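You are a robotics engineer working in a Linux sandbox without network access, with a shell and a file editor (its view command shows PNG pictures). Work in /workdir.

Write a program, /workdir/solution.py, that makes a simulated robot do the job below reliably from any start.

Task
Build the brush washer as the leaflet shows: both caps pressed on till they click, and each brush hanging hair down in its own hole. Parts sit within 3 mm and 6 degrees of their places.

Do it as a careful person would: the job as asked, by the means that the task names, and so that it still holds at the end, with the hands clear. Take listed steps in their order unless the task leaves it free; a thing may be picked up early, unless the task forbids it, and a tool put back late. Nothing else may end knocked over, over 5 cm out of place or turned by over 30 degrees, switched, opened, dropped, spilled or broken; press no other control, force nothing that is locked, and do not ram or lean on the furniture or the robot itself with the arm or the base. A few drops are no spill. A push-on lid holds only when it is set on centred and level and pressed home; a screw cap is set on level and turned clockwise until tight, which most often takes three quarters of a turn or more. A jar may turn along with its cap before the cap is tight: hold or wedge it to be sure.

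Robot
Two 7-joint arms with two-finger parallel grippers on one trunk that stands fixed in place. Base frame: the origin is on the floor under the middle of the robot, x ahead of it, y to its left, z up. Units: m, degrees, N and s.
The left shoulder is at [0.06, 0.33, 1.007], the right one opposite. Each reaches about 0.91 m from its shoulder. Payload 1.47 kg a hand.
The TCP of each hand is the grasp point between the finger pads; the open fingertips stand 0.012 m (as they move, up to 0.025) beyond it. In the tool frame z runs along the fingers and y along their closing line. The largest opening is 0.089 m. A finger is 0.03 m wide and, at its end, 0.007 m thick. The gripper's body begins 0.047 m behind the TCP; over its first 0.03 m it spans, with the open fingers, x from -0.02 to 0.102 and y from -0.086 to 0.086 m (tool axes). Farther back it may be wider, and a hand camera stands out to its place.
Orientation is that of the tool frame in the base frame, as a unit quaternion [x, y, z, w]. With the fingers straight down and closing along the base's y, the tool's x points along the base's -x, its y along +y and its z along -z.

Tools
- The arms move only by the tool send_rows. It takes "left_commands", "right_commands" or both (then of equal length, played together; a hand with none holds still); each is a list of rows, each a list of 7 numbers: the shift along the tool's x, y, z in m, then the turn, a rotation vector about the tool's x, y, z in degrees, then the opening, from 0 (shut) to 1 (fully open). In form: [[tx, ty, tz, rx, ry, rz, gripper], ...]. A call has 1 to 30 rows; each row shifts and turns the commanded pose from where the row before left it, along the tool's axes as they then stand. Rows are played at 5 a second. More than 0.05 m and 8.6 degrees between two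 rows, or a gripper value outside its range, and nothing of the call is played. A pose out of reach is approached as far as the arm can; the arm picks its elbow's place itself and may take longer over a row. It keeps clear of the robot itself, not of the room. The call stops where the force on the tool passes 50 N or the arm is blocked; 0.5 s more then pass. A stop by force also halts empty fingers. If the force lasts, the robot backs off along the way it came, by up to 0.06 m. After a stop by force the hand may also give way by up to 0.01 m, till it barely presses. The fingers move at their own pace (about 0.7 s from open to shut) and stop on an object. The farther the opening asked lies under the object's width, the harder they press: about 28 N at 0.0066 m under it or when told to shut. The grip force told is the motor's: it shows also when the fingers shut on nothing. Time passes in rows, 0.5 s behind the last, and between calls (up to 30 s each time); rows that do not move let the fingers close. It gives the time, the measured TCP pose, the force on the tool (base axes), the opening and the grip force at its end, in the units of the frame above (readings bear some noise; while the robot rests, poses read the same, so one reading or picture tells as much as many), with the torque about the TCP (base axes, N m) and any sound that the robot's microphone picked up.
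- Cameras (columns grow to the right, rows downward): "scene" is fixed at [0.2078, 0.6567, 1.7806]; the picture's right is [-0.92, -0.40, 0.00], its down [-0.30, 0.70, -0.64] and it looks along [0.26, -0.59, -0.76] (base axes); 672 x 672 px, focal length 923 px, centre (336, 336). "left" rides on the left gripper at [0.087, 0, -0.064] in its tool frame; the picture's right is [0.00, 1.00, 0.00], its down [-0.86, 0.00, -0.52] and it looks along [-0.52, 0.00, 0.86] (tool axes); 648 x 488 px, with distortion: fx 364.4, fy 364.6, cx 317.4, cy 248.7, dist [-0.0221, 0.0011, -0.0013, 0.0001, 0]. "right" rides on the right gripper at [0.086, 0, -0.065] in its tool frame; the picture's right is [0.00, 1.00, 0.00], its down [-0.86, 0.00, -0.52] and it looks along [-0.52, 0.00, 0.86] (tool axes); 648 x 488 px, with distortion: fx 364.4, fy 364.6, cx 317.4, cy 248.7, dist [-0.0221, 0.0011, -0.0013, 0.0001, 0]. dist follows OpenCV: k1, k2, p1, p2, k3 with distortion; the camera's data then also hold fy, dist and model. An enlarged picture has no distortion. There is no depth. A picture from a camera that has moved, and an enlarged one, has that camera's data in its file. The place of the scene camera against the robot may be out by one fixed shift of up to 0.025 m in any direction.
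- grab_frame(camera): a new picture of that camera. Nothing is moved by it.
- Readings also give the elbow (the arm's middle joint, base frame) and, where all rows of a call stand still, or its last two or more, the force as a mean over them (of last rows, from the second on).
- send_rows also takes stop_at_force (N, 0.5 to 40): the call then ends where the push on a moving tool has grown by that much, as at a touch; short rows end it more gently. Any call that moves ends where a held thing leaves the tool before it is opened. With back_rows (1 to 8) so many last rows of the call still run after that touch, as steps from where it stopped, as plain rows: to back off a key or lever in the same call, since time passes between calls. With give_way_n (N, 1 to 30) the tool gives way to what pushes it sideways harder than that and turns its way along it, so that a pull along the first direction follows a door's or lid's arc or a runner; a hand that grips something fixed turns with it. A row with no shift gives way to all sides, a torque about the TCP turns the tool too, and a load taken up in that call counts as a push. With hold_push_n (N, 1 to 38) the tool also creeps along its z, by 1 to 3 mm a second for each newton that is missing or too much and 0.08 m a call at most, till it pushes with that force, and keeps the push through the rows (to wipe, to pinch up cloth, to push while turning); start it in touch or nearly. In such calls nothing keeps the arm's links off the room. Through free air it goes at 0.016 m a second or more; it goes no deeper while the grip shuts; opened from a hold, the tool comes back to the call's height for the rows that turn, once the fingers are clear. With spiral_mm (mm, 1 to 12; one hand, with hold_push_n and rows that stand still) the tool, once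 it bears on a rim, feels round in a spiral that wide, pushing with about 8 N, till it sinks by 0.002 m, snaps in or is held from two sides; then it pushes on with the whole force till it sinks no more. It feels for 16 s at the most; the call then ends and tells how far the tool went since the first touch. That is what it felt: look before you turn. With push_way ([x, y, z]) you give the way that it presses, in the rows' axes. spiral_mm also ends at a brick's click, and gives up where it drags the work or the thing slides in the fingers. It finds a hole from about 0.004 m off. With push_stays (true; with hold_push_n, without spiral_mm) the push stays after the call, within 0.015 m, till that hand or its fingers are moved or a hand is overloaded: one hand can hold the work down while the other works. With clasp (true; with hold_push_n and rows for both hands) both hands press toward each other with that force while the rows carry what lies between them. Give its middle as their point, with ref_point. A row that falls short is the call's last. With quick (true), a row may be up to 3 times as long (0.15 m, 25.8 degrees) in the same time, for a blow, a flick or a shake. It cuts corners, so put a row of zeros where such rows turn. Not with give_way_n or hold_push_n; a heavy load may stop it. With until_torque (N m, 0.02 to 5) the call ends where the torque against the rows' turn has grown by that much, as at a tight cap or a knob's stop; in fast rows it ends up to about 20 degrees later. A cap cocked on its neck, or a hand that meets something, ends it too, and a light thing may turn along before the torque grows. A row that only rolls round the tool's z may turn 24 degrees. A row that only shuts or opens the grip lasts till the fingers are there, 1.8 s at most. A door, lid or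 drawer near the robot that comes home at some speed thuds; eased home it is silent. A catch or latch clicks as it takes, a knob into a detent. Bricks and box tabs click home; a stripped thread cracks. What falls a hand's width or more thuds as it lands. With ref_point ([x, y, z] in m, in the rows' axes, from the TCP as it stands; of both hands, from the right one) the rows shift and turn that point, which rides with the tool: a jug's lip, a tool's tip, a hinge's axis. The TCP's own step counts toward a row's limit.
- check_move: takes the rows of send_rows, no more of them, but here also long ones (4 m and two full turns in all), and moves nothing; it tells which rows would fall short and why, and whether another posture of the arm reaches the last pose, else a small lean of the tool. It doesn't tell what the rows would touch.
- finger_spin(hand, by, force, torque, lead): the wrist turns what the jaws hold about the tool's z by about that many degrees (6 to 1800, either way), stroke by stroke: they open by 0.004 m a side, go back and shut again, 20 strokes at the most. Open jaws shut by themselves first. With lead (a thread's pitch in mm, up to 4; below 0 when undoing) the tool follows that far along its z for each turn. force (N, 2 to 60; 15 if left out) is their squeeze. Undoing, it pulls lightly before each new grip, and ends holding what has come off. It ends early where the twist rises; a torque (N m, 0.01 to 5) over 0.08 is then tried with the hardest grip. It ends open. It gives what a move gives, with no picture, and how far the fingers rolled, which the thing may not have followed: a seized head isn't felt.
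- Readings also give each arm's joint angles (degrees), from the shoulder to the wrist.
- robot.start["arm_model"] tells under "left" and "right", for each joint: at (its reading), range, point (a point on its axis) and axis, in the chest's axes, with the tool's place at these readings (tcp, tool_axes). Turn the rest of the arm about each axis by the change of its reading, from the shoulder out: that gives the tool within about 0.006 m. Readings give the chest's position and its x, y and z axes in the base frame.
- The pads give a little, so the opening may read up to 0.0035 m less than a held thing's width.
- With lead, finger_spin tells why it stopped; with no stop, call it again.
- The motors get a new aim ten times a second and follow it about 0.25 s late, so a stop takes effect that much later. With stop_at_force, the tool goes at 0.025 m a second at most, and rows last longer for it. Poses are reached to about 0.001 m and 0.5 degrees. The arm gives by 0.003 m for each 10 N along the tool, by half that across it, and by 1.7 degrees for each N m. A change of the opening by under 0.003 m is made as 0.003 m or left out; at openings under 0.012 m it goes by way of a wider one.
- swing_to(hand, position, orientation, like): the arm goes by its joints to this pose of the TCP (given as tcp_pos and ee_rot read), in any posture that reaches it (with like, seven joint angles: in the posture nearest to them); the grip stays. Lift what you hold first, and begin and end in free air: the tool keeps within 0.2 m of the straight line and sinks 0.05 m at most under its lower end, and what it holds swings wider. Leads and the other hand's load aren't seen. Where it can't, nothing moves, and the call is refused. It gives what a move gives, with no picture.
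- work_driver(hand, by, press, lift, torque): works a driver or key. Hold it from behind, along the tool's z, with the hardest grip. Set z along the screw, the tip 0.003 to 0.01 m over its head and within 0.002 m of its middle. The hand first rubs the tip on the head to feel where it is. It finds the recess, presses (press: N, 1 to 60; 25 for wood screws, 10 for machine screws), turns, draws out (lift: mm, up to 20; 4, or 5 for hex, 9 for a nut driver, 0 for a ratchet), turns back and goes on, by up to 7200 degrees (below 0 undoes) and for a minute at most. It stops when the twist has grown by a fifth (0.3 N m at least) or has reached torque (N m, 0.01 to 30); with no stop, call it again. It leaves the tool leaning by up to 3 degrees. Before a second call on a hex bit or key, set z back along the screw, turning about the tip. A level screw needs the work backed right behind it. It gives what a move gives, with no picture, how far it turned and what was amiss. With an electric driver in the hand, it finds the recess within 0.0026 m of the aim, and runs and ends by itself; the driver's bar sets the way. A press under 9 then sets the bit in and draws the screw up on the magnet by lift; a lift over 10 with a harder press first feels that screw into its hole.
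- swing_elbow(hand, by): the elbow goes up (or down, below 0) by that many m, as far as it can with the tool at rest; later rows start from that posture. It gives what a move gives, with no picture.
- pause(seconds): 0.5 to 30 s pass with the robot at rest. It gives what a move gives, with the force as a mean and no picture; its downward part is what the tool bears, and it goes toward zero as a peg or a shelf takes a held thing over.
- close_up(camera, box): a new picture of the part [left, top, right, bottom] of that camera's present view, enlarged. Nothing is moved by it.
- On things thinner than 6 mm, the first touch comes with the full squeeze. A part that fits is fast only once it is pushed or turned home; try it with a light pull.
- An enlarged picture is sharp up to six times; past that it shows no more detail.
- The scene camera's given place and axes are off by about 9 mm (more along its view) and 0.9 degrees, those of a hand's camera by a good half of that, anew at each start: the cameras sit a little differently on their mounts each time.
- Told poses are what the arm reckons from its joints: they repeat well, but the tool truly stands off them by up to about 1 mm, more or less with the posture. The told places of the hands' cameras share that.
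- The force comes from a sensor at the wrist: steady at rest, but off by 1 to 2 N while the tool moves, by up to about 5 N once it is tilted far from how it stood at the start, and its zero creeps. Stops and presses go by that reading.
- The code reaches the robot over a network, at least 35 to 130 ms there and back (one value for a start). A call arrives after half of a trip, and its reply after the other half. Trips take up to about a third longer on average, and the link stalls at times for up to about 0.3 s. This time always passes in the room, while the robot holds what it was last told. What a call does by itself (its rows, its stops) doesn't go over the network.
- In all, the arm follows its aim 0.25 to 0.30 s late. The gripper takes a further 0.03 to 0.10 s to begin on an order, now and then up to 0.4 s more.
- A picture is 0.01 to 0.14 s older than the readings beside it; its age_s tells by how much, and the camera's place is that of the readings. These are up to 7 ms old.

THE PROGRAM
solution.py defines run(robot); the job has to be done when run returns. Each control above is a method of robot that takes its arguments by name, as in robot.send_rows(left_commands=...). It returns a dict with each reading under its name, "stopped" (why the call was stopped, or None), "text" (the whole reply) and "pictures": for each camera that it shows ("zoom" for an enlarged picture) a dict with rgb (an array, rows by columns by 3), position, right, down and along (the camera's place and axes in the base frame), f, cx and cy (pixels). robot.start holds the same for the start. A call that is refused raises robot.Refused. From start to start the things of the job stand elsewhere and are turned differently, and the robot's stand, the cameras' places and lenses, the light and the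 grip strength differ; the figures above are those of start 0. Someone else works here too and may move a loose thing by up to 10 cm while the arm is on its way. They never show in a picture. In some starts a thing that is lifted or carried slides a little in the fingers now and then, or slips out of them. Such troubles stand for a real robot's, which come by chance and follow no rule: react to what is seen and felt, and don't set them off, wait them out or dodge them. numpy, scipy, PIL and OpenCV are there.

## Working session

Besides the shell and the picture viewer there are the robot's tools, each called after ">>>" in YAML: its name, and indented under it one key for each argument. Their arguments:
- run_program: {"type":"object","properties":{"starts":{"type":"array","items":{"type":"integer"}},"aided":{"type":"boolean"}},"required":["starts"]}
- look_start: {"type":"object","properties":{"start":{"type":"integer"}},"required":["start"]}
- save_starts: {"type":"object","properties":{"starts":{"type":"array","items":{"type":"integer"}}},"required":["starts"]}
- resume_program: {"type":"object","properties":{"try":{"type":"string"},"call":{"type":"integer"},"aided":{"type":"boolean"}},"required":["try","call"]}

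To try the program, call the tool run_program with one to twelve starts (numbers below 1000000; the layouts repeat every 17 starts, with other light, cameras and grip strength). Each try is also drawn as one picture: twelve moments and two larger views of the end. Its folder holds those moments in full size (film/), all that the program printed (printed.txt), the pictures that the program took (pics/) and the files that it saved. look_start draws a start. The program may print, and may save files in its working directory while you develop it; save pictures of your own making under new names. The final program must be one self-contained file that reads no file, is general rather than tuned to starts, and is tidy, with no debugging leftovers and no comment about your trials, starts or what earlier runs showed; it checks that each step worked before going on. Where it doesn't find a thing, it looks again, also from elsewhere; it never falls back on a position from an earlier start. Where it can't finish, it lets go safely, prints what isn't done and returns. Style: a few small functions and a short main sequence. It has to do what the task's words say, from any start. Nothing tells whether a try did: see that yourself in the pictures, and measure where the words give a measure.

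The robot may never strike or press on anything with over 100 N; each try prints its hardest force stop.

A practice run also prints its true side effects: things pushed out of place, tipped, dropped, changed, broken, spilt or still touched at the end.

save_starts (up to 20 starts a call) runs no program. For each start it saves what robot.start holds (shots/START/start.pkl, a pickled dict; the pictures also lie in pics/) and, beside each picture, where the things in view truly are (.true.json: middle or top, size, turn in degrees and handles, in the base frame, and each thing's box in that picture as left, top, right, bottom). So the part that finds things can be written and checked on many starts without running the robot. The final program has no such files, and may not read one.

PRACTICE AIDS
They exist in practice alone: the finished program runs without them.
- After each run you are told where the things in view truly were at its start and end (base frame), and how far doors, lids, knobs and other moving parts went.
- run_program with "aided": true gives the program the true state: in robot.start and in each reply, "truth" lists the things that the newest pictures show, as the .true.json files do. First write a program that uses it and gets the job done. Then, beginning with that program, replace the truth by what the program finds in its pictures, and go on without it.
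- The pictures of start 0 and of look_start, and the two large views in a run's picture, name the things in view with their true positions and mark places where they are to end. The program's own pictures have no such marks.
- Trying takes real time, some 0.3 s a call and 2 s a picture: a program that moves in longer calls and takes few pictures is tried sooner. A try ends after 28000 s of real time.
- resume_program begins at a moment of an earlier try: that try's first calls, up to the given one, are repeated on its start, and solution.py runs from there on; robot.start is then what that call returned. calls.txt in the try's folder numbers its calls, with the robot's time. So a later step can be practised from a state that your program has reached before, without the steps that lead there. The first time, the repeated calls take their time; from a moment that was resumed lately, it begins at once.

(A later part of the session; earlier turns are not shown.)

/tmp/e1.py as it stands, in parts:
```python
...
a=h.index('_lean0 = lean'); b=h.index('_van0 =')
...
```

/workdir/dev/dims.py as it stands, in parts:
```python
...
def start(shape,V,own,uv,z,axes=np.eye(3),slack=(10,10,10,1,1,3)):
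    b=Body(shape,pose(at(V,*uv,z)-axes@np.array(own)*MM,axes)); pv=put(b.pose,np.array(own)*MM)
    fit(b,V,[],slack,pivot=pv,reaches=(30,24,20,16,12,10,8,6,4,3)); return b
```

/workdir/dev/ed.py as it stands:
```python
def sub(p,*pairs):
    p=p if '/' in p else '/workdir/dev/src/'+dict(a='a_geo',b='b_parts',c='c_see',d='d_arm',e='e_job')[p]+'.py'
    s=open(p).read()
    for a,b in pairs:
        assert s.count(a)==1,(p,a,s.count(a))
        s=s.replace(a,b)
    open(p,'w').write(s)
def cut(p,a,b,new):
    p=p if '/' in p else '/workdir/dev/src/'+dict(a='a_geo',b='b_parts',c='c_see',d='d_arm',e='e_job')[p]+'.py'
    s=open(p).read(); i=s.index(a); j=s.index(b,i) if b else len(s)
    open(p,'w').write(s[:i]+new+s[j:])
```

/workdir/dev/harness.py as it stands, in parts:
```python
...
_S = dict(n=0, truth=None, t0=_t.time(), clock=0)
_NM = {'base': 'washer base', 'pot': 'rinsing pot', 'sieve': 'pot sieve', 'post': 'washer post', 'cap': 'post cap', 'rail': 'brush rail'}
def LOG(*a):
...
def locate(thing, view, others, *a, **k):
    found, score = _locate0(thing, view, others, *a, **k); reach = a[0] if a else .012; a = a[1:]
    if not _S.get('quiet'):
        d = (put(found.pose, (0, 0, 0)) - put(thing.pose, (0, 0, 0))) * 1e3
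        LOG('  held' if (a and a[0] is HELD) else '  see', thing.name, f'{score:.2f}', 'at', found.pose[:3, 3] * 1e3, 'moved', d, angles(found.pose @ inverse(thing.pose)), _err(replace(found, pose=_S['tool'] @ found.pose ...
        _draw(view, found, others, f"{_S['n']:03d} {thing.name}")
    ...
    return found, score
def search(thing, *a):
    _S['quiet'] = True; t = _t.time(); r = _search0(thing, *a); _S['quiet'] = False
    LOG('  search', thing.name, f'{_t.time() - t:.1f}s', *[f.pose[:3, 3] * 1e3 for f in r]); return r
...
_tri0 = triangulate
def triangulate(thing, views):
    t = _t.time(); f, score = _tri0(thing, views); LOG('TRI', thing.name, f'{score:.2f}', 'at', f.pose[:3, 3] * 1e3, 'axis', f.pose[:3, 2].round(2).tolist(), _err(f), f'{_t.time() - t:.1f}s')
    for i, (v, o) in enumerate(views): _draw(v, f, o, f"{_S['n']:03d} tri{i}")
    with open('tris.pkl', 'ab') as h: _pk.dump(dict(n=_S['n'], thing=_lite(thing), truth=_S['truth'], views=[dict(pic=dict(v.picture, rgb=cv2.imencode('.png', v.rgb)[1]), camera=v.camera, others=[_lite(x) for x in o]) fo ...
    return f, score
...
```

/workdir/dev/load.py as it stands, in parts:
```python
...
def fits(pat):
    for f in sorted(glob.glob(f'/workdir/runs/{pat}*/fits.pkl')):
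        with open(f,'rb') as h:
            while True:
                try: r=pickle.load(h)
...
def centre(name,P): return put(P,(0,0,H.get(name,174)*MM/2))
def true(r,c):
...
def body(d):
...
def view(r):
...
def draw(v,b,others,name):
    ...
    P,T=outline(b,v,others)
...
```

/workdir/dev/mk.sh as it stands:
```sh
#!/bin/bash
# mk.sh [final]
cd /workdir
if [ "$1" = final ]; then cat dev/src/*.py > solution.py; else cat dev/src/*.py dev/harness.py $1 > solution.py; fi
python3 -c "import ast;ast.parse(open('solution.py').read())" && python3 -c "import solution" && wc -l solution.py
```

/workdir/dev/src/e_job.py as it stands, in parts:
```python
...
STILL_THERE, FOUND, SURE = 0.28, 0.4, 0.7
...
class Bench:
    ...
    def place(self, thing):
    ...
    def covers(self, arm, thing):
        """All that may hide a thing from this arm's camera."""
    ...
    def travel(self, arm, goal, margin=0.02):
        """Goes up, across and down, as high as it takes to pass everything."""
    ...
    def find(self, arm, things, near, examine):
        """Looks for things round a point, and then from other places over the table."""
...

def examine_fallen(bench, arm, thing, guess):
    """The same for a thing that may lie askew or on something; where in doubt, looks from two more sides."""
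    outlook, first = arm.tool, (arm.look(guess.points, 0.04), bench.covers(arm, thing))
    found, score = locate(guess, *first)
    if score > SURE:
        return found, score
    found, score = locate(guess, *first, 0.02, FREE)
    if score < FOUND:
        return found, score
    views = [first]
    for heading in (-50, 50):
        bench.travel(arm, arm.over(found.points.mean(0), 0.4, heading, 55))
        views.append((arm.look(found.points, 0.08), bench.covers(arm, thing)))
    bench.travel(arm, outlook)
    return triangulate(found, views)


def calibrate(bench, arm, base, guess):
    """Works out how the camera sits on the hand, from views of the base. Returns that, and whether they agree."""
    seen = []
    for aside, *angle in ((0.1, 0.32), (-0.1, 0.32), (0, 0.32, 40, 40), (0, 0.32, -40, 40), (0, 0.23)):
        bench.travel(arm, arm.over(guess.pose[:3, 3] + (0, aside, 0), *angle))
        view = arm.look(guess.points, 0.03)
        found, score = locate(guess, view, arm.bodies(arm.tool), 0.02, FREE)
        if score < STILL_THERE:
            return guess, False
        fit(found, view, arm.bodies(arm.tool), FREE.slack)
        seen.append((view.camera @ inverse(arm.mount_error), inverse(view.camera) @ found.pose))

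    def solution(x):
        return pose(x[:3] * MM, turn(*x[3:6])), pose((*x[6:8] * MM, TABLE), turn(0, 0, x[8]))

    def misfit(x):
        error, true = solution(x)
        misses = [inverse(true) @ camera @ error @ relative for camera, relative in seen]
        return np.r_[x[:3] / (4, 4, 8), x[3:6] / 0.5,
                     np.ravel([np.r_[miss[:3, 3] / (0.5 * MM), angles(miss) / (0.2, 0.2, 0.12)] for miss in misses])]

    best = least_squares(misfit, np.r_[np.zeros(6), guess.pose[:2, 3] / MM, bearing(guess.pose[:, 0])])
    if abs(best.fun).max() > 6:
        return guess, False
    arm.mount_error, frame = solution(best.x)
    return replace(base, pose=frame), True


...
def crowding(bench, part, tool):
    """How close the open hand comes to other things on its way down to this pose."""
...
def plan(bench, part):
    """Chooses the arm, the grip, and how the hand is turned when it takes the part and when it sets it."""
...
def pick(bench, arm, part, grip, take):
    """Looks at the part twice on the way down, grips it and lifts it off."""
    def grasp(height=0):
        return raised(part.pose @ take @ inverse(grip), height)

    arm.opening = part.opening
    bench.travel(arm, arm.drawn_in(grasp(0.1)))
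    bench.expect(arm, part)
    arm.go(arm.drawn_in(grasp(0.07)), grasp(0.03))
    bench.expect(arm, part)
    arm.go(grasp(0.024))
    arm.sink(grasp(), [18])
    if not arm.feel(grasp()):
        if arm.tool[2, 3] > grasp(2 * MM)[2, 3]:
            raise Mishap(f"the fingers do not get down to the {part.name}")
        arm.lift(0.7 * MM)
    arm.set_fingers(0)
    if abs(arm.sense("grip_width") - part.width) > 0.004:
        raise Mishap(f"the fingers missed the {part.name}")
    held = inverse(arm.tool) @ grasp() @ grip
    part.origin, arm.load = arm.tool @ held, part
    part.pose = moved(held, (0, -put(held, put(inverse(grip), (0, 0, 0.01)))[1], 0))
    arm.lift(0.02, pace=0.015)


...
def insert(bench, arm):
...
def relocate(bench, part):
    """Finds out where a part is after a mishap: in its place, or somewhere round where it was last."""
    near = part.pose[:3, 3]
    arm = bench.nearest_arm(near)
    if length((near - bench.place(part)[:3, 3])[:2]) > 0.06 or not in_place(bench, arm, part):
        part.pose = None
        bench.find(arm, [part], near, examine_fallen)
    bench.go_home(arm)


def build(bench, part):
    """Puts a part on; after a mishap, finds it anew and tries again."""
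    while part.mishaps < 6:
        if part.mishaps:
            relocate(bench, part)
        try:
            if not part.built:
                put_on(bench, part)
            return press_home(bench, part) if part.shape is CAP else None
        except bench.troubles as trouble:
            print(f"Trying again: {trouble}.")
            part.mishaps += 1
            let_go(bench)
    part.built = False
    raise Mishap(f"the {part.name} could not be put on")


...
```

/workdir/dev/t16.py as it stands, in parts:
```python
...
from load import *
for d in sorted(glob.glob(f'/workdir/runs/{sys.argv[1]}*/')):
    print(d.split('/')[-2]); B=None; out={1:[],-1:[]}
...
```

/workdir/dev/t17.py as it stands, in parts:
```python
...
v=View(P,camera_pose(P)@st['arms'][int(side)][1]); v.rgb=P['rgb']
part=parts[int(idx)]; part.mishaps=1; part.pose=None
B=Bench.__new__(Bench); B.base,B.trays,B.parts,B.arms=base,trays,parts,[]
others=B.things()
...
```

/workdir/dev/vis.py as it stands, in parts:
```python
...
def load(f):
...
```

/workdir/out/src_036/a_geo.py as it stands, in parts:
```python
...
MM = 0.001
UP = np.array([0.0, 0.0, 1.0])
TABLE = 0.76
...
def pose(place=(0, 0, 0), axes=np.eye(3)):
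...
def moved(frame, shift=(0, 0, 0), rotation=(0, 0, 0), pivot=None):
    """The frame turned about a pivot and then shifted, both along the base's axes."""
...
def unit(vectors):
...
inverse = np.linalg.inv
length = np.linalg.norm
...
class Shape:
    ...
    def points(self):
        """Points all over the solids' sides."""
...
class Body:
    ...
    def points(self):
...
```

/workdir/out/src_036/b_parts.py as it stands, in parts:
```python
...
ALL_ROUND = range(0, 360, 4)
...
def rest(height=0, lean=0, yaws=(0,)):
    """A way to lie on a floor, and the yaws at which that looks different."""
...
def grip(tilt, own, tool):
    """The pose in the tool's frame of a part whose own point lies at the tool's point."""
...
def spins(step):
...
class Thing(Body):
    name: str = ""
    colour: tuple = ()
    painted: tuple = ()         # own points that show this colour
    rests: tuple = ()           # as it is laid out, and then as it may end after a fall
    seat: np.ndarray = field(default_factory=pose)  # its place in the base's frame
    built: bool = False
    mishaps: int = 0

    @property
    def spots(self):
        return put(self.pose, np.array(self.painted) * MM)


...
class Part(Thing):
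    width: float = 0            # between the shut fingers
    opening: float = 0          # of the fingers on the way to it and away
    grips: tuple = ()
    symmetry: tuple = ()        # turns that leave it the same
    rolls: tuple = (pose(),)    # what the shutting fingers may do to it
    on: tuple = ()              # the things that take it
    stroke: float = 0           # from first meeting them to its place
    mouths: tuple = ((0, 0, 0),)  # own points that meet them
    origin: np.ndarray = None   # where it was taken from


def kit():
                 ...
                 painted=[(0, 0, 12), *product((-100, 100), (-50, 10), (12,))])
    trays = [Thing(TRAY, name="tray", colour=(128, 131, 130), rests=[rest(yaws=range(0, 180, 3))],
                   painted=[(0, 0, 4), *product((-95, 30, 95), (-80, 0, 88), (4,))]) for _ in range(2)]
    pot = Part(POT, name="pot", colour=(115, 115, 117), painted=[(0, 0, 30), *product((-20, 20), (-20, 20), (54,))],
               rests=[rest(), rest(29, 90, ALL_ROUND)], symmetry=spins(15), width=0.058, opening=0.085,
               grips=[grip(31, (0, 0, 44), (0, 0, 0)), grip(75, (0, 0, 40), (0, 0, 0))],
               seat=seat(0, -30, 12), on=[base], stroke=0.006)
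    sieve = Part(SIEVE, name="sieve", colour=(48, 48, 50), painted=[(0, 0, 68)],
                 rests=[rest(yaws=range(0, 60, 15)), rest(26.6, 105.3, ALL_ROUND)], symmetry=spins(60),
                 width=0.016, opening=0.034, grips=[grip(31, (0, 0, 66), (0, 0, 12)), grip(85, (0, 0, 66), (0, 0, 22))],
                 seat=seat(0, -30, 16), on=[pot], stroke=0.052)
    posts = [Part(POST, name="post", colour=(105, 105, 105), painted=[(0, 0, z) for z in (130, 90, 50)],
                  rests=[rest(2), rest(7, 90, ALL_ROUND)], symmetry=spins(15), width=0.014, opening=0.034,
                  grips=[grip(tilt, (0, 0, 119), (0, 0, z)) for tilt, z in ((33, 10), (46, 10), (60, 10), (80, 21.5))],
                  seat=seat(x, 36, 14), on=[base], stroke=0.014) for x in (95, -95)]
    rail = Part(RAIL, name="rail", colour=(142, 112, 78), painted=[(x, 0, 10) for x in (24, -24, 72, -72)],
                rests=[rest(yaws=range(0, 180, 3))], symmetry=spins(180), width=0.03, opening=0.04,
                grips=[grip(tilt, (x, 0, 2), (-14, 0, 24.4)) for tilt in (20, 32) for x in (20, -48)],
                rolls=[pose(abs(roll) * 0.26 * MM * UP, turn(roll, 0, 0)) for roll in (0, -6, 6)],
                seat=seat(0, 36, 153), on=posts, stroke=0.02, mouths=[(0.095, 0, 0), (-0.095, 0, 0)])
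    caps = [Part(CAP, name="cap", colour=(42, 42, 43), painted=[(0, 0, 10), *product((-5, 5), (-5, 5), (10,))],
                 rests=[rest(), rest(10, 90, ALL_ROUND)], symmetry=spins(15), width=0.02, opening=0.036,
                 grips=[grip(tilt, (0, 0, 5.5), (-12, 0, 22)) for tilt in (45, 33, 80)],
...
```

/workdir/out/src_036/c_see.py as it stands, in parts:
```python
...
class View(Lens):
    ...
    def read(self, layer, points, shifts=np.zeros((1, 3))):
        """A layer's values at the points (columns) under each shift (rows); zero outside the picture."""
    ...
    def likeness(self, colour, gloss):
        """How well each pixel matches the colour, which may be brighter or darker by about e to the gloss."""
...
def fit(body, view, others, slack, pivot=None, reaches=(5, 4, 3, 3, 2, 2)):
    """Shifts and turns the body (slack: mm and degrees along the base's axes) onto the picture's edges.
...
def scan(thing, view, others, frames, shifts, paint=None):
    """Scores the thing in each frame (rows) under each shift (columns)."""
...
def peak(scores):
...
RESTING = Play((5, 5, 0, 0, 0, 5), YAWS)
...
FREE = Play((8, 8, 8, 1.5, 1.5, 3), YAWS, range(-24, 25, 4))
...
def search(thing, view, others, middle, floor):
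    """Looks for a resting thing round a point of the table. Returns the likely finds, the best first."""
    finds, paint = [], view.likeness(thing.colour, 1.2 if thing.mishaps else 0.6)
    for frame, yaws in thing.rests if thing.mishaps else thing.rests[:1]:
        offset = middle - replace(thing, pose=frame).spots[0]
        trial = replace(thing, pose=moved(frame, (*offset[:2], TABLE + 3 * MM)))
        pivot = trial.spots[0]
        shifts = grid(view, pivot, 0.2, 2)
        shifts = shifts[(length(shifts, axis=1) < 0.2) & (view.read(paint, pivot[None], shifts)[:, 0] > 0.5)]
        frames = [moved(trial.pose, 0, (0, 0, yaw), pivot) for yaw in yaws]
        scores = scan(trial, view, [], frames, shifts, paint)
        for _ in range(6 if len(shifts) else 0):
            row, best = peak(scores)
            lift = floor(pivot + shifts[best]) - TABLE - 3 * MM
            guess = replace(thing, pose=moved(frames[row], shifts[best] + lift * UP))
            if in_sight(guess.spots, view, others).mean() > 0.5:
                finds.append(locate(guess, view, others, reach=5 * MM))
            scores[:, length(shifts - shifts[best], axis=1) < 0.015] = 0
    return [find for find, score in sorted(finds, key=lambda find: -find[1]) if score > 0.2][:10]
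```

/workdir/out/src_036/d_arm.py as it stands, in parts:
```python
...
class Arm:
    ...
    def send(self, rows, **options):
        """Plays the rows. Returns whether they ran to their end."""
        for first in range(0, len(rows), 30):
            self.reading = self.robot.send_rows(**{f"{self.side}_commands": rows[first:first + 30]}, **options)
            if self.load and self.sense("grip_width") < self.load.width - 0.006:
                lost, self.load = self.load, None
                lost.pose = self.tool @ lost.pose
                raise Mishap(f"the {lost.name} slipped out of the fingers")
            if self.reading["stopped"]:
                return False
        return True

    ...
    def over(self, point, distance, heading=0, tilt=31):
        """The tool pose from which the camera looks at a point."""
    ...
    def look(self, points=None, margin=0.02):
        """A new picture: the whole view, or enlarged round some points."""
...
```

```bash
cd /workdir && for s in 139 141 142; do echo == $s; grep -h "see sieve\|search sieve\|TRI" runs/037_start$s/log2.txt | tail -n +4 | sed 's/  */ /g; s/moved.*err/err/' | awk '/search/{print substr($0,1,150); next} {if ($5+0>0.3 || /TRI/) print substr($0,1,120)}' | head -14; done; ls runs/037_start139/pics | sed -n '40,60p' | tr '\n' ' '
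```

```text
== 139
[183 254s] see sieve 0.45 at [617.5 180.3 764. ] err [-1.5 2.3 0. ] tilt 0
[207 287s] search sieve 2.7s [ 683.6 -259.8 798.6] [750.3 -22.3 798.6] [ 715.7 -275.1 764. ] [ 666.5 -187.7 772. ] [787.7 -74. 798.6]
[221 305s] search sieve 2.4s [ 770.7 -201.5 798.6] [ 692.9 -185.9 772. ] [ 770.5 -157.9 798.6] [ 716.2 -276.8 764. ] [639.2 -91.9 772. ] [ 739.8 -173.
[227 313s] see sieve 0.37 at [ 775.8 -155.1 776.9] err [ 66.6 61.3 -17.5] tilt 116
[233 320s] see sieve 0.36 at [ 743. -169.2 785. ] err [33.1 49.2 -6.5] tilt 116
[239 330s] search sieve 2.6s [ 740.5 -161.1 798.6] [ 770.6 -184.7 798.6] [650.4 106.7 764. ]
[249 344s] search sieve 1.5s [ 621. -362.1 790.6] [ 679.9 -262.1 798.6] [ 670. -183.1 772. ] [ 668.6 -262.2 798.6] [ 653.5 -237.6 760. ] [ 597.6 -389.
[265 364s] search sieve 1.4s [690.9 -43.9 798.6] [622.4 94.1 798.6]
[273 376s] search sieve 2.6s [ 608. -377.2 790.6] [ 695.5 -504.5 790.6] [ 719.4 -472.8 764. ] [ 601.5 -420.4 764. ] [ 717.1 -458.1 764. ]
[275 378s] see sieve 0.33 at [ 608.3 -377.1 794.9] err [ -30. -164. 2.6] tilt 116
[287 393s] search sieve 2.6s [ 621.1 -377.5 790.6] [ 690.4 -504.2 790.6] [ 622.4 -436.6 790.6] [ 668.1 -440.3 790.6] [ 567.6 -474.6 764. ]
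[293 400s] see sieve 0.40 at [ 633.4 -441.7 786.2] err [ -75.4 -226.5 -9.4] tilt 116
[303 416s] TRI sieve 0.21 at [ 625.5 -441.8 781.5] axis [-0.92, -0.03, -0.39] err [ -82.5 -226.9 -16. ] tilt 116 2.5s
[305 420s] see sieve 0.36 at [ 677.9 -440.4 776.7] err [ -31.6 -225.6 -16.4] tilt 116
== 141
[163 218s] see sieve 0.67 at [596.2 114.8 764. ] err [ 0.2 -0.2 0. ] tilt 0
[190 254s] search sieve 1.5s [ 714.8 -252.3 798.6] [ 610.8 -140.6 772. ] [ 606.2 -140. 772. ] [ 766.8 -114.7 798.6] [ 697. -224.4 772. ] [676.2 -39.3 
[196 262s] see sieve 0.32 at [ 611.1 -141.5 772.9] err [-10.9 -3.9 -3.1] tilt 31
[206 272s] search sieve 2.3s [ 610.6 -138.9 772. ] [ 771.3 -245.2 798.6] [ 596.9 -132.8 772. ] [ 723.9 -323.5 764. ] [ 567.8 -137.6 798.6] [ 605.3 -12
[210 278s] see sieve 0.32 at [ 772.8 -245.4 787.7] err [ 115.4 -107.5 -36.4] tilt 31
[220 289s] see sieve 0.39 at [ 611.9 -402.8 788.2] err [ 25.5 -269.4 -33.9] tilt 31
[226 296s] search sieve 1.3s [ 607.4 -135.7 772. ] [ 600.9 -151.3 772. ] [ 618.8 -130.1 772. ] [ 606. -167.8 772. ] [801.5 154.3 786.6] [682.4 55.8 76
[232 303s] see sieve 0.32 at [ 625.2 -123.4 753.3] err [ 3.3 13.8 -22.7] tilt 31
[244 318s] search sieve 3.3s [ 625. -404.2 790.6] [ 604.6 -134.9 772. ] [ 630.5 -135. 772. ] [ 615.7 -129.5 772. ] [ 557.4 -369.7 786.6] [ 586.7 -304.
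[250 325s] see sieve 0.35 at [ 631.6 -132.4 770. ] err [13.5 5.5 -6.2] tilt 31
[264 341s] search sieve 1.4s [ 599.3 -130. 772. ] [543.6 66.5 786.6] [538.2 190.1 786.6] [635.1 10.5 790.6]
[276 356s] search sieve 1.4s [ 736.9 -552.7 790.6] [ 612.6 -419.5 790.6] [ 693.9 -552.5 790.6] [ 548.9 -553.2 790.6] [ 719. -514. 764.]
[280 361s] see sieve 0.31 at [ 612.5 -420.9 790.6] err [ 26.2 -283.1 -32.2] tilt 31
[280 361s] see sieve 0.36 at [ 613.1 -420.2 801.2] err [ 26.7 -283.7 -21.6] tilt 31
== 142
[181 234s] see sieve 0.58 at [658.6 232.2 764. ] err [-1.4 -0.8 0. ] tilt 0
[208 271s] search sieve 2.3s [819.3 -61.9 798.6] [818.9 -97.8 798.6] [ 735.7 -127.8 772. ]
[218 282s] search sieve 2.4s [816.4 -96.4 798.6] [ 734.5 -128.6 772. ] [796.8 44.1 760. ] [756. 60.4 772. ] [791.5 -39.6 760. ] [645.7 65.2 772. ]
[234 301s] search sieve 1.5s [ 616.4 -150.6 798.6] [637.2 123. 786.6]
[242 311s] search sieve 3.4s [ 753.6 -333.6 790.6] [ 814.5 -153.5 798.6] [ 725. -341.8 790.6] [ 733.4 -142.5 772. ] [817.4 -78.2 798.6] [ 767. -245. 7
[248 319s] see sieve 0.31 at [ 729.9 -342.8 786.6] err [ 42.2 -409. -5.6] tilt 116
[258 332s] search sieve 1.9s [775.3 40.1 798.6] [654.3 75.6 772. ]
[266 343s] search sieve 2.4s [ 677. -335.1 790.6] [331.3 -48.2 786.6] [ 679.5 -335.1 790.6] [ 256.1 -213.9 786.6] [ 290.5 -116.6 786.6] [ 368. -120.3 
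[282 365s] search sieve 1.4s [247.2 257.9 786.6] [272.4 270.7 786.6]
[286 369s] see sieve 0.34 at [252.7 262.9 776.6] err [-384.9 167.2 -15.9] tilt 116
[290 376s] search sieve 1.0s [ 722.6 -346.1 790.6] [ 759. -409.1 790.6] [ 728.1 -408.7 790.6] [ 759.9 -423.9 790.6] [ 778.4 -440.7 764. ] [ 755.5 -349
[294 381s] see sieve 0.35 at [ 760.4 -419.2 786.3] err [ 72.7 -484.2 -6.2] tilt 116
[296 383s] see sieve 0.35 at [ 730.9 -410.9 781.4] err [ 43.1 -475.9 -10.8] tilt 116
[298 385s] see sieve 0.36 at [ 759.5 -419.1 781.4] err [ 71.7 -484.1 -11. ] tilt 116
064_zoom.png 066_zoom.json 066_zoom.png 069_zoom.json 069_zoom.png 071_zoom.json 071_zoom.png 073_zoom.json 073_zoom.png 075_zoom.json 075_zoom.png 083_zoom.json 083_zoom.png 088_zoom.json 088_zoom.png 093_zoom.json 093_zoom.png 097_zoom.json 097_zoom.png 102_zoom.json 102_zoom.png 
```

```bash
cd /workdir && python3 dev/mont.py $(ls runs/037_start139/pics/*_zoom.png | awk -F/ '{n=$4+0; if(n>197) print}' | head -1) $(ls runs/037_start141/pics/*_zoom.png | awk -F/ '{n=$4+0; if(n>177) print}' | head -1) $(ls runs/037_start142/pics/*_zoom.png | awk -F/ '{n=$4+0; if(n>195) print}' | head -1) $(ls runs/037_start144/pics/*_zoom.png | awk -F/ '{n=$4+0; if(n>221) print}' | head -1) -c 2 -s 1 -o out/a.png; ls runs/037_start139/pics | tail -4; ls runs/037_start139/pics/*zoom.png | wc -l
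```

```text
360_zoom.json
360_zoom.png
364_zoom.json
364_zoom.png
109
```

View /workdir/out/a.png

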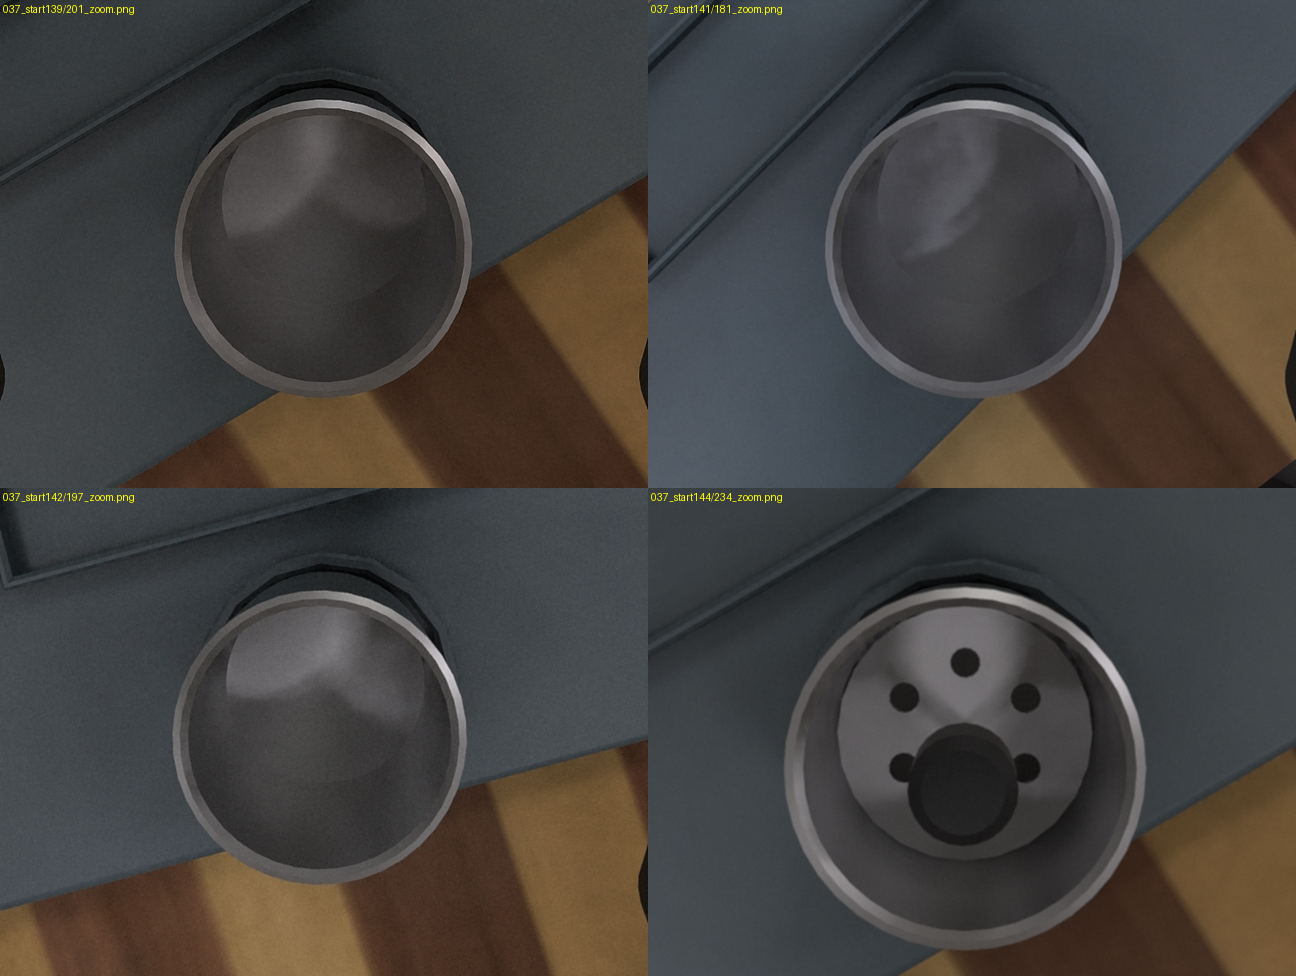

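```bash
cd /workdir && cat > dev/wide.py <<'E'
"""wide.py RUN k: the k-th full-size views after the survey"""
import sys,glob,json
d=glob.glob(f'/workdir/runs/{sys.argv[1]}*')[0]
W=[f for f in sorted(glob.glob(d+'/pics/*_zoom.json'),key=lambda f:int(f.split('/')[-1].split('_')[0])) if json.load(open(f))['f']<366]
W=[f for f in W if int(f.split('/')[-1].split('_')[0])>int(sys.argv[2])]
print(*[W[int(k)].replace('.json','.png') for k in sys.argv[3:]])
E
python3 dev/mont.py $(python3 dev/wide.py 037_start139 225 0) $(python3 dev/wide.py 037_start141 205 0) $(python3 dev/wide.py 037_start142 222 0) $(python3 dev/wide.py 037_start144 250 0) -c 2 -s 1 -o out/a.png
```

```text
(no output)
```

View /workdir/out/a.png

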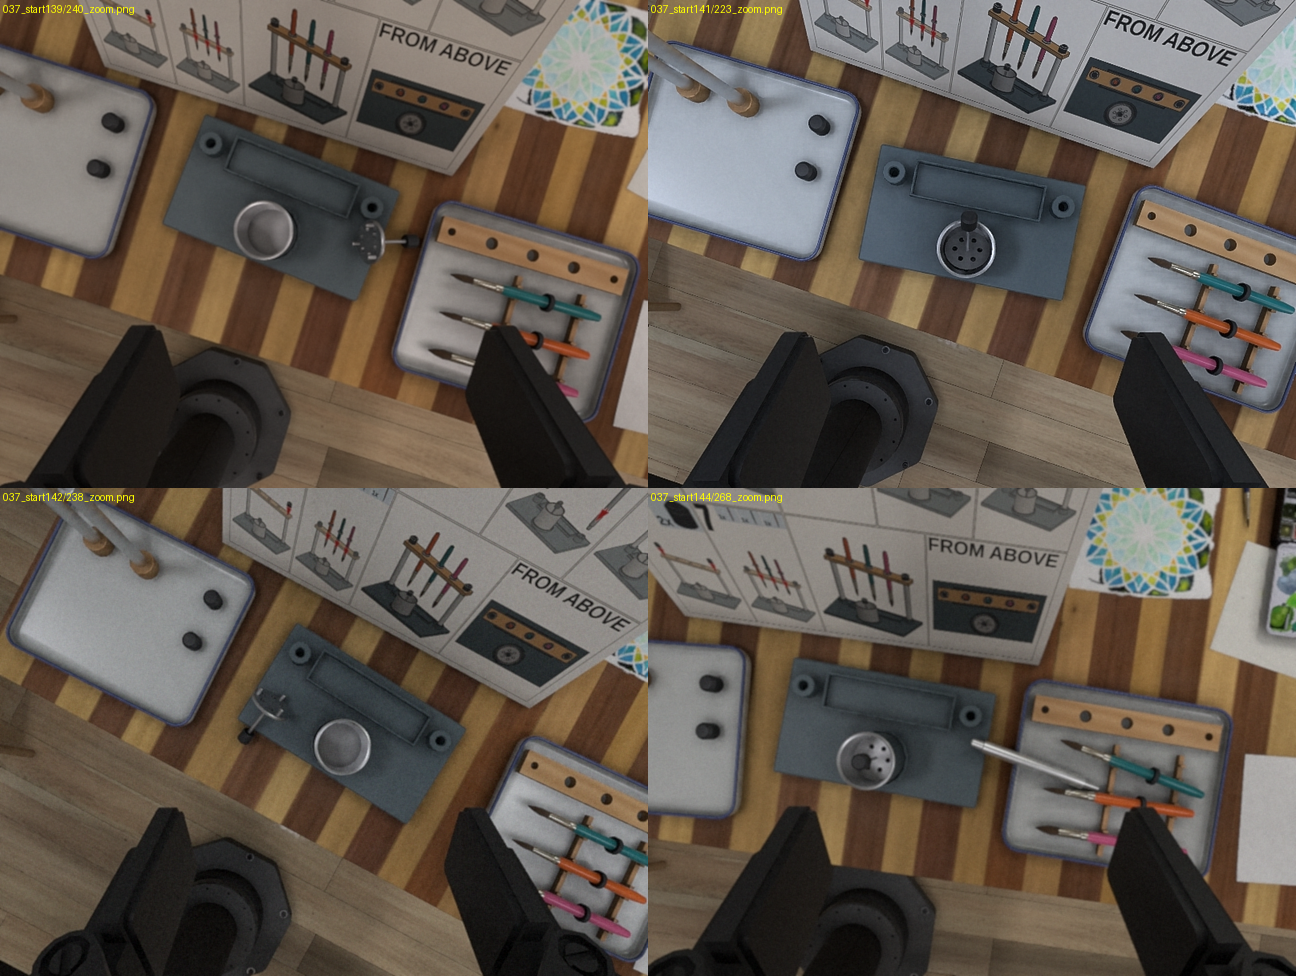

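```bash
cd /workdir/dev && cat > t20.py <<'E'
"""resting against askew, in the three views"""
from load import *
def recs(f):
    with open(f,'rb') as h:
        while True:
            try: yield pickle.load(h)
            except EOFError: return
def agree(thing,views,slack):
    thing=replace(thing); sc=[fit(thing,v,o,slack,thing.points.mean(0)) for v,o in views*3]; return thing,np.mean(sc[-3:])
for pat in sys.argv[1:]:
 for f in sorted(glob.glob(f'/workdir/runs/{pat}*/tris.pkl')):
    run=f.split('/')[-2]; F=[dict(r,name=r['thing']['name']) for r in recs(f.replace('tris','fits'))]; seen=0
    for r in recs(f):
        seen+=1
        if seen>10: break
        r['name']=r['thing']['name']; V=[(view(v),[body(o) for o in v['others']]) for v in r['views']]
        P=[x for x in F if x['n']<r['n'] and x['name']==r['name']][-2:]
        th=thing(r); out=[]
        for g,sc in (agree(replace(th,pose=P[0]['found']),V,RESTING.slack),triangulate(th,V)):
            c=centre(r['name'],g.pose); t=true(r,c); out.append(f"{sc:.2f} {((c-t['centre'])*1e3).round().astype(int)} t{np.degrees(np.arccos(np.clip(g.pose[2,2],-1,1))):.0f}/{t['tilt']}")
        print(run[-3:],r['n'],r['name'][:6],f"{P[0]['score']:.2f} {P[1]['score']:.2f} |",' | '.join(out),flush=True)
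E
timeout 560 python3 t20.py 037 2>&1 | sed 's/\[ */[/g; s/  */ /g' | cut -c1-150
```

```text
135 366 cap 0.39 0.46 | 0.11 [91 42 -4] t90/149 | 0.06 [86 29 38] t81/149
135 378 cap 0.34 0.44 | 0.16 [95 98 -6] t0/149 | 0.34 [81 93 37] t6/149
135 392 cap 0.14 0.41 | 0.09 [-12 92 6] t0/149 | 0.21 [-32 104 6] t3/149
135 408 cap 0.16 0.44 | 0.22 [2 -1 -2] t0/149 | 0.39 [1 -2 -1] t29/149
135 422 cap 0.29 0.46 | 0.25 [88 108 -6] t0/149 | 0.40 [81 93 32] t5/149
135 434 cap 0.28 0.99 | 0.04 [-6 94 8] t90/149 | 0.00 [-10 97 -16] t92/149
135 450 cap 0.17 0.44 | 0.19 [29 4 -2] t0/149 | 0.51 [1 -2 -1] t29/149
135 489 cap 0.23 0.50 | 0.21 [89 104 -6] t0/149 | 0.38 [84 95 23] t17/149
135 509 cap 0.12 0.50 | 0.11 [-10 89 6] t0/149 | 0.23 [-10 92 -15] t8/149
135 525 cap 0.27 0.46 | 0.25 [2 -1 -2] t0/149 | 0.36 [3 -4 -4] t32/149
136 480 orange 0.65 0.79 | 0.62 [1 0 -2] t96/97 | 0.66 [0 -1 1] t97/97
136 492 orange 0.45 0.75 | 0.38 [0 -1 -1] t90/97 | 0.66 [0 -1 2] t97/97
136 504 orange 0.49 0.70 | 0.40 [0 -1 -6] t86/97 | 0.66 [0 -1 2] t97/97
136 516 orange 0.46 0.51 | 0.34 [-46 -25 -2] t96/97 | 0.53 [-44 -23 -8] t81/97
136 528 orange 0.53 0.56 | 0.39 [-45 -26 -1] t90/97 | 0.53 [-44 -24 -7] t82/97
136 540 orange 0.54 0.56 | 0.44 [-45 -24 -6] t86/97 | 0.53 [-44 -24 -7] t82/97
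136 552 orange 0.23 0.64 | 0.16 [29 14 -6] t86/97 | 0.21 [56 29 -7] t87/97
136 564 orange 0.27 0.65 | 0.22 [27 17 -2] t96/97 | 0.66 [0 -1 1] t97/97
136 576 orange 0.45 0.74 | 0.39 [-1 -1 -1] t90/97 | 0.67 [0 -1 2] t97/97
136 588 orange 0.22 0.66 | 0.19 [28 15 -1] t90/97 | 0.23 [43 23 1] t89/97
137 512 pink b 0.58 0.68 | 0.51 [1 -1 -5] t86/90 | 0.74 [-1 -1 0] t91/90
138 238 post 0.35 0.41 | 0.16 [18 -9 -12] t90/92 | 0.28 [16 -11 -19] t91/92
138 256 post 0.40 0.45 | 0.17 [11 -2 -12] t90/92 | 0.22 [9 -7 -19] t92/92
138 268 post 0.42 0.44 | 0.27 [3 -1 -12] t90/92 | 0.25 [3 -6 -20] t85/92
138 284 post 0.33 0.45 | 0.21 [1 -3 -12] t90/92 | 0.52 [-2 2 -1] t92/92
139 303 sieve 0.16 0.40 | 0.17 [-83 -221 -2] t105/116 | 0.21 [-82 -227 -16] t113/116
140 516 pink b 0.61 0.82 | 0.38 [1 6 -14] t86/85 | 0.77 [0 -1 0] t85/85
143 301 rail 0.46 0.70 | 0.38 [0 -1 -6] t0/5 | 0.73 [0 -2 3] t2/5
143 475 orange 0.60 0.64 | 0.66 [0 -1 0] t90/90 | 0.52 [0 0 -3] t91/90
143 487 orange 0.56 0.65 | 0.48 [1 0 -5] t86/90 | 0.37 [2 2 -11] t84/90
143 499 orange 0.39 0.64 | 0.47 [0 1 -1] t96/90 | 0.39 [1 0 -5] t88/90
143 511 orange 0.49 0.59 | 0.41 [-1 -51 -1] t96/90 | 0.39 [0 -55 -6] t88/90
143 523 orange 0.23 0.62 | 0.28 [0 -72 -5] t86/90 | 0.32 [0 -55 -5] t88/90
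143 535 orange 0.49 0.59 | 0.51 [-1 -52 0] t90/90 | 0.43 [0 -55 -6] t88/90
143 547 orange 0.49 0.59 | 0.51 [-1 -52 0] t90/90 | 0.38 [-1 -55 -9] t90/90
143 559 orange 0.45 0.59 | 0.41 [0 -50 -5] t86/90 | 0.38 [1 -55 -7] t88/90
143 571 orange 0.28 0.59 | 0.23 [-1 -65 -1] t96/90 | 0.39 [1 -54 -9] t87/90
144 246 post 0.39 0.55 | 0.30 [1 -1 -7] t90/97 | 0.51 [0 0 0] t97/97
144 286 post 0.41 0.56 | 0.27 [1 -1 -7] t90/97 | 0.50 [-1 0 1] t97/97
144 310 post 0.16 0.66 | 0.10 [87 -61 -7] t90/97 | 0.08 [84 -63 2] t88/97
144 335 post 0.39 0.55 | 0.31 [1 -1 -7] t90/97 | 0.46 [-1 0 2] t97/97
144 359 post 0.16 0.65 | 0.11 [88 -61 -7] t90/97 | 0.06 [88 -60 -8] t74/97
144 387 post 0.36 0.56 | 0.31 [1 -1 -7] t90/97 | 0.48 [0 0 1] t97/97
144 425 post 0.40 0.54 | 0.29 [1 -1 -7] t90/97 | 0.49 [-1 0 1] t97/97
144 453 post 0.13 0.58 | 0.09 [88 -62 -7] t90/97 | 0.27 [61 -60 -36] t85/97
```

```bash
cd /workdir && cat > /tmp/e2.py <<'E'
import sys; sys.path.insert(0,'/workdir/dev')
from ed import *
cut('c','def triangulate','def search','''def fit_all(thing, views, slack):
    """Fits a thing to views from several sides, each with what hides it. Returns it at that pose, and the score."""
    thing = replace(thing)
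    scores = [fit(thing, view, others, slack, thing.points.mean(0)) for view, others in views * 3]
    return thing, np.mean(scores[-len(views):])


def triangulate(thing, views):
    """The same for a thing that may lie askew on top of others."""
    middle, across = thing.points.mean(0), unit(thing.pose[:3, 1] * (1, 1, 0))
    turns = np.array(list(product(range(-16, 17, 8), range(-24, 25, 3), (-2.5, 0, 2.5))))
    frames = [moved(thing.pose, 0, turned, middle) for turned in turns @ [np.cross(across, UP), across, UP]]
    shifts = np.array(list(product(range(-14, 15, 2), range(-14, 15, 2), range(-12, 37, 3)))) * MM
    scores = sum(scan(thing, view, others, frames, shifts) for view, others in views)
    row, best = peak(scores * (1 - 0.004 * length(turns, axis=1))[:, None])
    return fit_all(replace(thing, pose=moved(frames[row], shifts[best])), views, (2, 2, 2, 2, 2, 2))


''')
sub('c',('1.2 if thing.mishaps else 0.6','1.2 if thing.fallen else 0.6'),('thing.rests if thing.mishaps else','thing.rests if thing.fallen else'))
sub('b',('''    built: bool = False
    mishaps: int = 0
''','''    built: bool = False
    fallen: bool = False
'''),('''    origin: np.ndarray = None   # where it was taken from
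''','''    origin: np.ndarray = None   # where it was taken from
    mishaps: int = 0
'''),
('''                 rests=[rest(yaws=range(0, 60, 15)), rest(26.6, 105.3, ALL_ROUND)], symmetry=spins(60),
                 width=0.016, opening=0.034, grips=[grip(31, (0, 0, 66), (0, 0, 12)), grip(85, (0, 0, 66), (0, 0, 22))],
''','''                 rests=[rest(yaws=range(0, 60, 15)),
                        *(rest(*way, ALL_ROUND) for way in ((26.6, 105.3), (37, 116), (13, 94), (12, 31)))],
                 symmetry=spins(60), width=0.016, opening=0.034,
                 grips=[grip(31, (0, 0, 66), (0, 0, 12)), grip(85, (0, 0, 66), (0, 0, 22))],
'''))
sub('d',('lost.pose = self.tool @ lost.pose','lost.pose, lost.fallen = self.tool @ lost.pose, True'))
cut('e','def examine_fallen','def calibrate','''def examine_fallen(bench, arm, thing, guess):
    """The same for a thing that may lie askew or on something; where it is promising, looks from two more sides."""
    outlook, views = arm.tool, [(arm.look(guess.points, 0.04), bench.covers(arm, thing))]
    resting, score = locate(guess, *views[0])
    askew, other_score = locate(guess, *views[0], 0.02, FREE)
    if max(score, other_score) < FOUND:
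        return resting, score
    for heading in (-50, 50):
        bench.travel(arm, arm.over(askew.points.mean(0), 0.4, heading, 55))
        views.append((arm.look(askew.points, 0.08), bench.covers(arm, thing)))
    bench.travel(arm, outlook)
    return max(fit_all(resting, views, RESTING.slack), triangulate(askew, views), key=itemgetter(1))


''')
sub('e',('''        part.pose = None
        bench.find(arm, [part], near, examine_fallen)''','''        bench.find(arm, [part], near, examine_fallen if part.fallen else examine_resting)'''),
('''        if part.mishaps:
            relocate(bench, part)
        try:
''','''        try:
            if part.mishaps:
                relocate(bench, part)
'''),('''            part.mishaps += 1
''','''            part.mishaps += 1
            part.fallen |= part.mishaps > 1
'''),('grasp(2 * MM)[2, 3]','grasp(5 * MM)[2, 3]'))
E
python3 /tmp/e2.py; dev/mk.sh; cat dev/t17.py; ls runs/037_start144/state* runs/037_start139/state* runs/037_start14[12]/state*; grep -h "TRI" runs/037_start144/log2.txt | head -2
```

```text
1280 solution.py
"""offline fallen search: t17.py RUN STATE picno part_index side x y"""
from load import *
import json,time
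from PIL import Image
run,state,pic,idx,side=sys.argv[1:6]; d=glob.glob(f'/workdir/runs/{run}*/')[0]
st=pickle.load(open(d+f'state{state}.pkl','rb')); base,trays,parts=kit()
for t,(p,s,b) in zip((base,*trays,*parts),st['things']): t.pose,t.seat,t.built=p,s,b
P=json.load(open(d+f'pics/{pic}_zoom.json')); P['rgb']=np.array(Image.open(d+f'pics/{pic}_zoom.png').convert('RGB'))
v=View(P,camera_pose(P)@st['arms'][int(side)][1]); v.rgb=P['rgb']
part=parts[int(idx)]; part.mishaps=1; part.pose=None
B=Bench.__new__(Bench); B.base,B.trays,B.parts,B.arms=base,trays,parts,[]
others=B.things()
t=time.time(); F=search(part,v,others,np.array([*v.eye[:2],TABLE]),B.floor); print(time.time()-t)
im=v.rgb.copy()
for i,f in enumerate(F):
    g,s=locate(f,v,others,.005); print(i,centre(f.name,f.pose)*1e3,round(f.pose[2,2],2),round(s,2))
    for p in v.pixels(put(f.pose,outline(f,v,others,3)[0])): cv2.circle(im,tuple(p.astype(int).tolist()),0,(255,0,0) if i else (0,255,0))
cv2.imwrite('/workdir/out/a.png',np.hstack([im[...,::-1],np.dstack([(v.likeness(part.colour,1.2)*255).astype(np.uint8)]*3)]))
runs/037_start139/state142.pkl
runs/037_start139/state175.pkl
runs/037_start141/state122.pkl
runs/037_start141/state155.pkl
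runs/037_start142/state140.pkl
runs/037_start142/state173.pkl
runs/037_start144/state138.pkl
runs/037_start144/state171.pkl
runs/037_start144/state205.pkl
[246 331s] TRI post 0.51 at [ 669.2 -248.8  787.8] axis [-0.22, -0.97, -0.13] err [-0.1  0.3 -0.2] tilt 97 3.4s
[286 383s] TRI post 0.50 at [ 669.  -249.1  789.1] axis [-0.22, -0.97, -0.12] err [-0.5 -0.1  1.4] tilt 97 2.7s
```

```bash
cd /workdir && cat > /tmp/e3.py <<'E'
import sys; sys.path.insert(0,'/workdir/dev')
from ed import *
sub('b',('''                  grips=[grip(tilt, (0, 0, 119), (0, 0, z)) for tilt, z in ((33, 10), (46, 10), (60, 10), (80, 21.5))],
''','''                  grips=[grip(tilt, (0, 0, own), (0, 0, z)) for tilt, own, z in (
                      (33, 119, 10), (46, 119, 10), (60, 119, 10), (80, 119, 21.5), (70, 80, 20))],
'''))
E
python3 /tmp/e3.py; cd dev; sed -i 's/part.mishaps=1; part.pose=None/part.fallen=True; part.pose=None/' t17.py; cat >> t17.py <<'E'
if len(sys.argv)>6:
    st0=pickle.load(open(f"/workdir/shots/{int(d.split('start')[1][:-1])%17}/start.pkl",'rb'))
    class R: start=st0; Refused=KeyError
    B.arms=[Arm(R,'left'),Arm(R,'right')]; Arm.can_pass=lambda s,*a:True
    part.pose=F[int(sys.argv[6])].pose if len(sys.argv)==7 else pose(np.array(eval(sys.argv[7]))*MM,Rotation.align_vectors([eval(sys.argv[8])],[UP])[0].as_matrix())
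    arm,g,take=plan(B,part); A,G=part.pose@take@inverse(g),B.place(part)@inverse(g)
    print(arm.side,[i for i,x in enumerate(part.grips) if x is g],crowding(B,part,A),crowding(B,part,G),A[:3,2],G[:3,2])
E
python3 t17.py 037_start139 175 240 1 1 0; python3 t17.py 037_start141 155 223 1 1 0;  python3 t17.py 037_start142 173 238 1 0 0; python3 t17.py 037_start144 205 268 2 1 0 "[669.2,-248.8,787.8]" "[-0.22,-0.97,-0.13]" | tail -1
```

```text
5.496854305267334
0 [ 830.7 -165.2  770.4] -0.07 0.43
1 [ 674.2 -222.9  792.8] -0.44 0.4
2 [ 673.5 -222.5  788.8] -0.26 0.42
3 [ 674.7 -227.2  782.4] -0.07 0.42
4 [ 687.  -224.2  788.8] -0.26 0.33
5 [714.7 -20.2 788.8] -0.26 0.36
6 [638.2 -82.5 815.7] 0.86 0.26
7 [717.1  -7.1 815.7] 0.86 0.25
8 [ 716.6 -275.7  801. ] 1.0 0.25
9 [ 709.5 -190.5  809. ] 1.0 0.24
4.472823858261108
0 [ 803.7 -161.8  770.4] -0.07 0.59
1 [ 623.  -137.3  815.7] 0.86 0.53
2 [ 619.  -131.6  815.7] 0.86 0.48
3 [ 606.  -140.1  782.4] -0.07 0.46
4 [ 610.8 -140.8  809. ] 1.0 0.43
5 [ 825.2 -126.1  780.8] -0.44 0.39
6 [ 614.3 -142.   815.7] 0.86 0.37
7 [ 820.2 -145.5  780.8] -0.44 0.34
8 [ 611.7 -143.   815.7] 0.86 0.34
9 [ 801.1 -241.3  780.8] -0.44 0.23
5.07477331161499
0 [780.8 -95.2 788.8] -0.26 0.29
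1 [ 780.  -136.7  788.8] -0.26 0.31
2 [669.7 -33.2 815.7] 0.86 0.25
3 [ 839.3 -146.9  803.7] 0.86 0.25
4 [748.3  50.3 809. ] 1.0 0.23
5 [678.6  79.2 788.8] -0.26 0.23
6 [ 735.5 -123.3  809. ] 1.0 0.23
7 [684.2 -26.7 815.7] 0.86 0.24
8 [754.5 151.6 807.7] 0.86 0.22
right [4] 4.9208723711762286 0.010082056425747775 [ 0.3  0.4 -0.9] [ 0.9 -0.3 -0.3]Traceback (most recent call last):
  File "/workdir/dev/t17.py", line 24, in <module>
    arm,g,take=plan(B,part); A,G=part.pose@take@inverse(g),B.place(part)@inverse(g)
               ~~~~^^^^^^^^
  File "src", line 901, in plan
S.Mishap: no hand can reach the sieve
Traceback (most recent call last):
  File "/workdir/dev/t17.py", line 24, in <module>
    arm,g,take=plan(B,part); A,G=part.pose@take@inverse(g),B.place(part)@inverse(g)
               ~~~~^^^^^^^^
  File "src", line 901, in plan
S.Mishap: no hand can reach the sieve
Traceback (most recent call last):
  File "/workdir/dev/t17.py", line 24, in <module>
    arm,g,take=plan(B,part); A,G=part.pose@take@inverse(g),B.place(part)@inverse(g)
               ~~~~^^^^^^^^
  File "src", line 901, in plan
S.Mishap: no hand can reach the sieve
```

```bash
cd /workdir/dev && cat > t21.py <<'E'
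import sys; sys.argv=['x','037_start142','173','238','1','0']
exec(open('t17.py').read().split('t=time.time()')[0])
T=[x for r in fits('037_start142') for x in r['truth'] if x['name']=='pot sieve'][-1]; print(T)
paint=v.likeness(part.colour,1.2)
frame,yaws=part.rests[2]
best=[]
for yaw in range(0,360,10):
    P=moved(frame,0,(0,0,yaw)); P=moved(P,np.array([*T['centre'][:2],0])-centre('sieve',P)*(1,1,0)+(0,0,TABLE))
    g,s=locate(replace(part,pose=P),v,others,.005); best.append((s,yaw,g))
s,yaw,g=max(best,key=lambda b:b[0]); print(s,yaw,centre('sieve',g.pose),v.read(paint,g.spots),scan(g,v,[],[g.pose],np.zeros((1,3)),paint))
draw(v,g,others,'/workdir/out/b.png'); im=cv2.imread('/workdir/out/b.png'); cv2.imwrite('/workdir/out/a.png',np.hstack([cv2.resize(x[170:290,200:330],None,fx=4,fy=4) for x in (im,v.rgb[...,::-1])]))
E
python3 t21.py
```

```text
{'name': 'pot sieve', 'centre': [0.652, 0.063, 0.783], 'size': [0.049, 0.048, 0.074], 'yaw': 105.0, 'tilt': 116, 'foot_top_z': [0.736, 0.83]}
0.3567901435251306 170 [0.7 0.1 0.8] [[1.]] [[0.2]]
```

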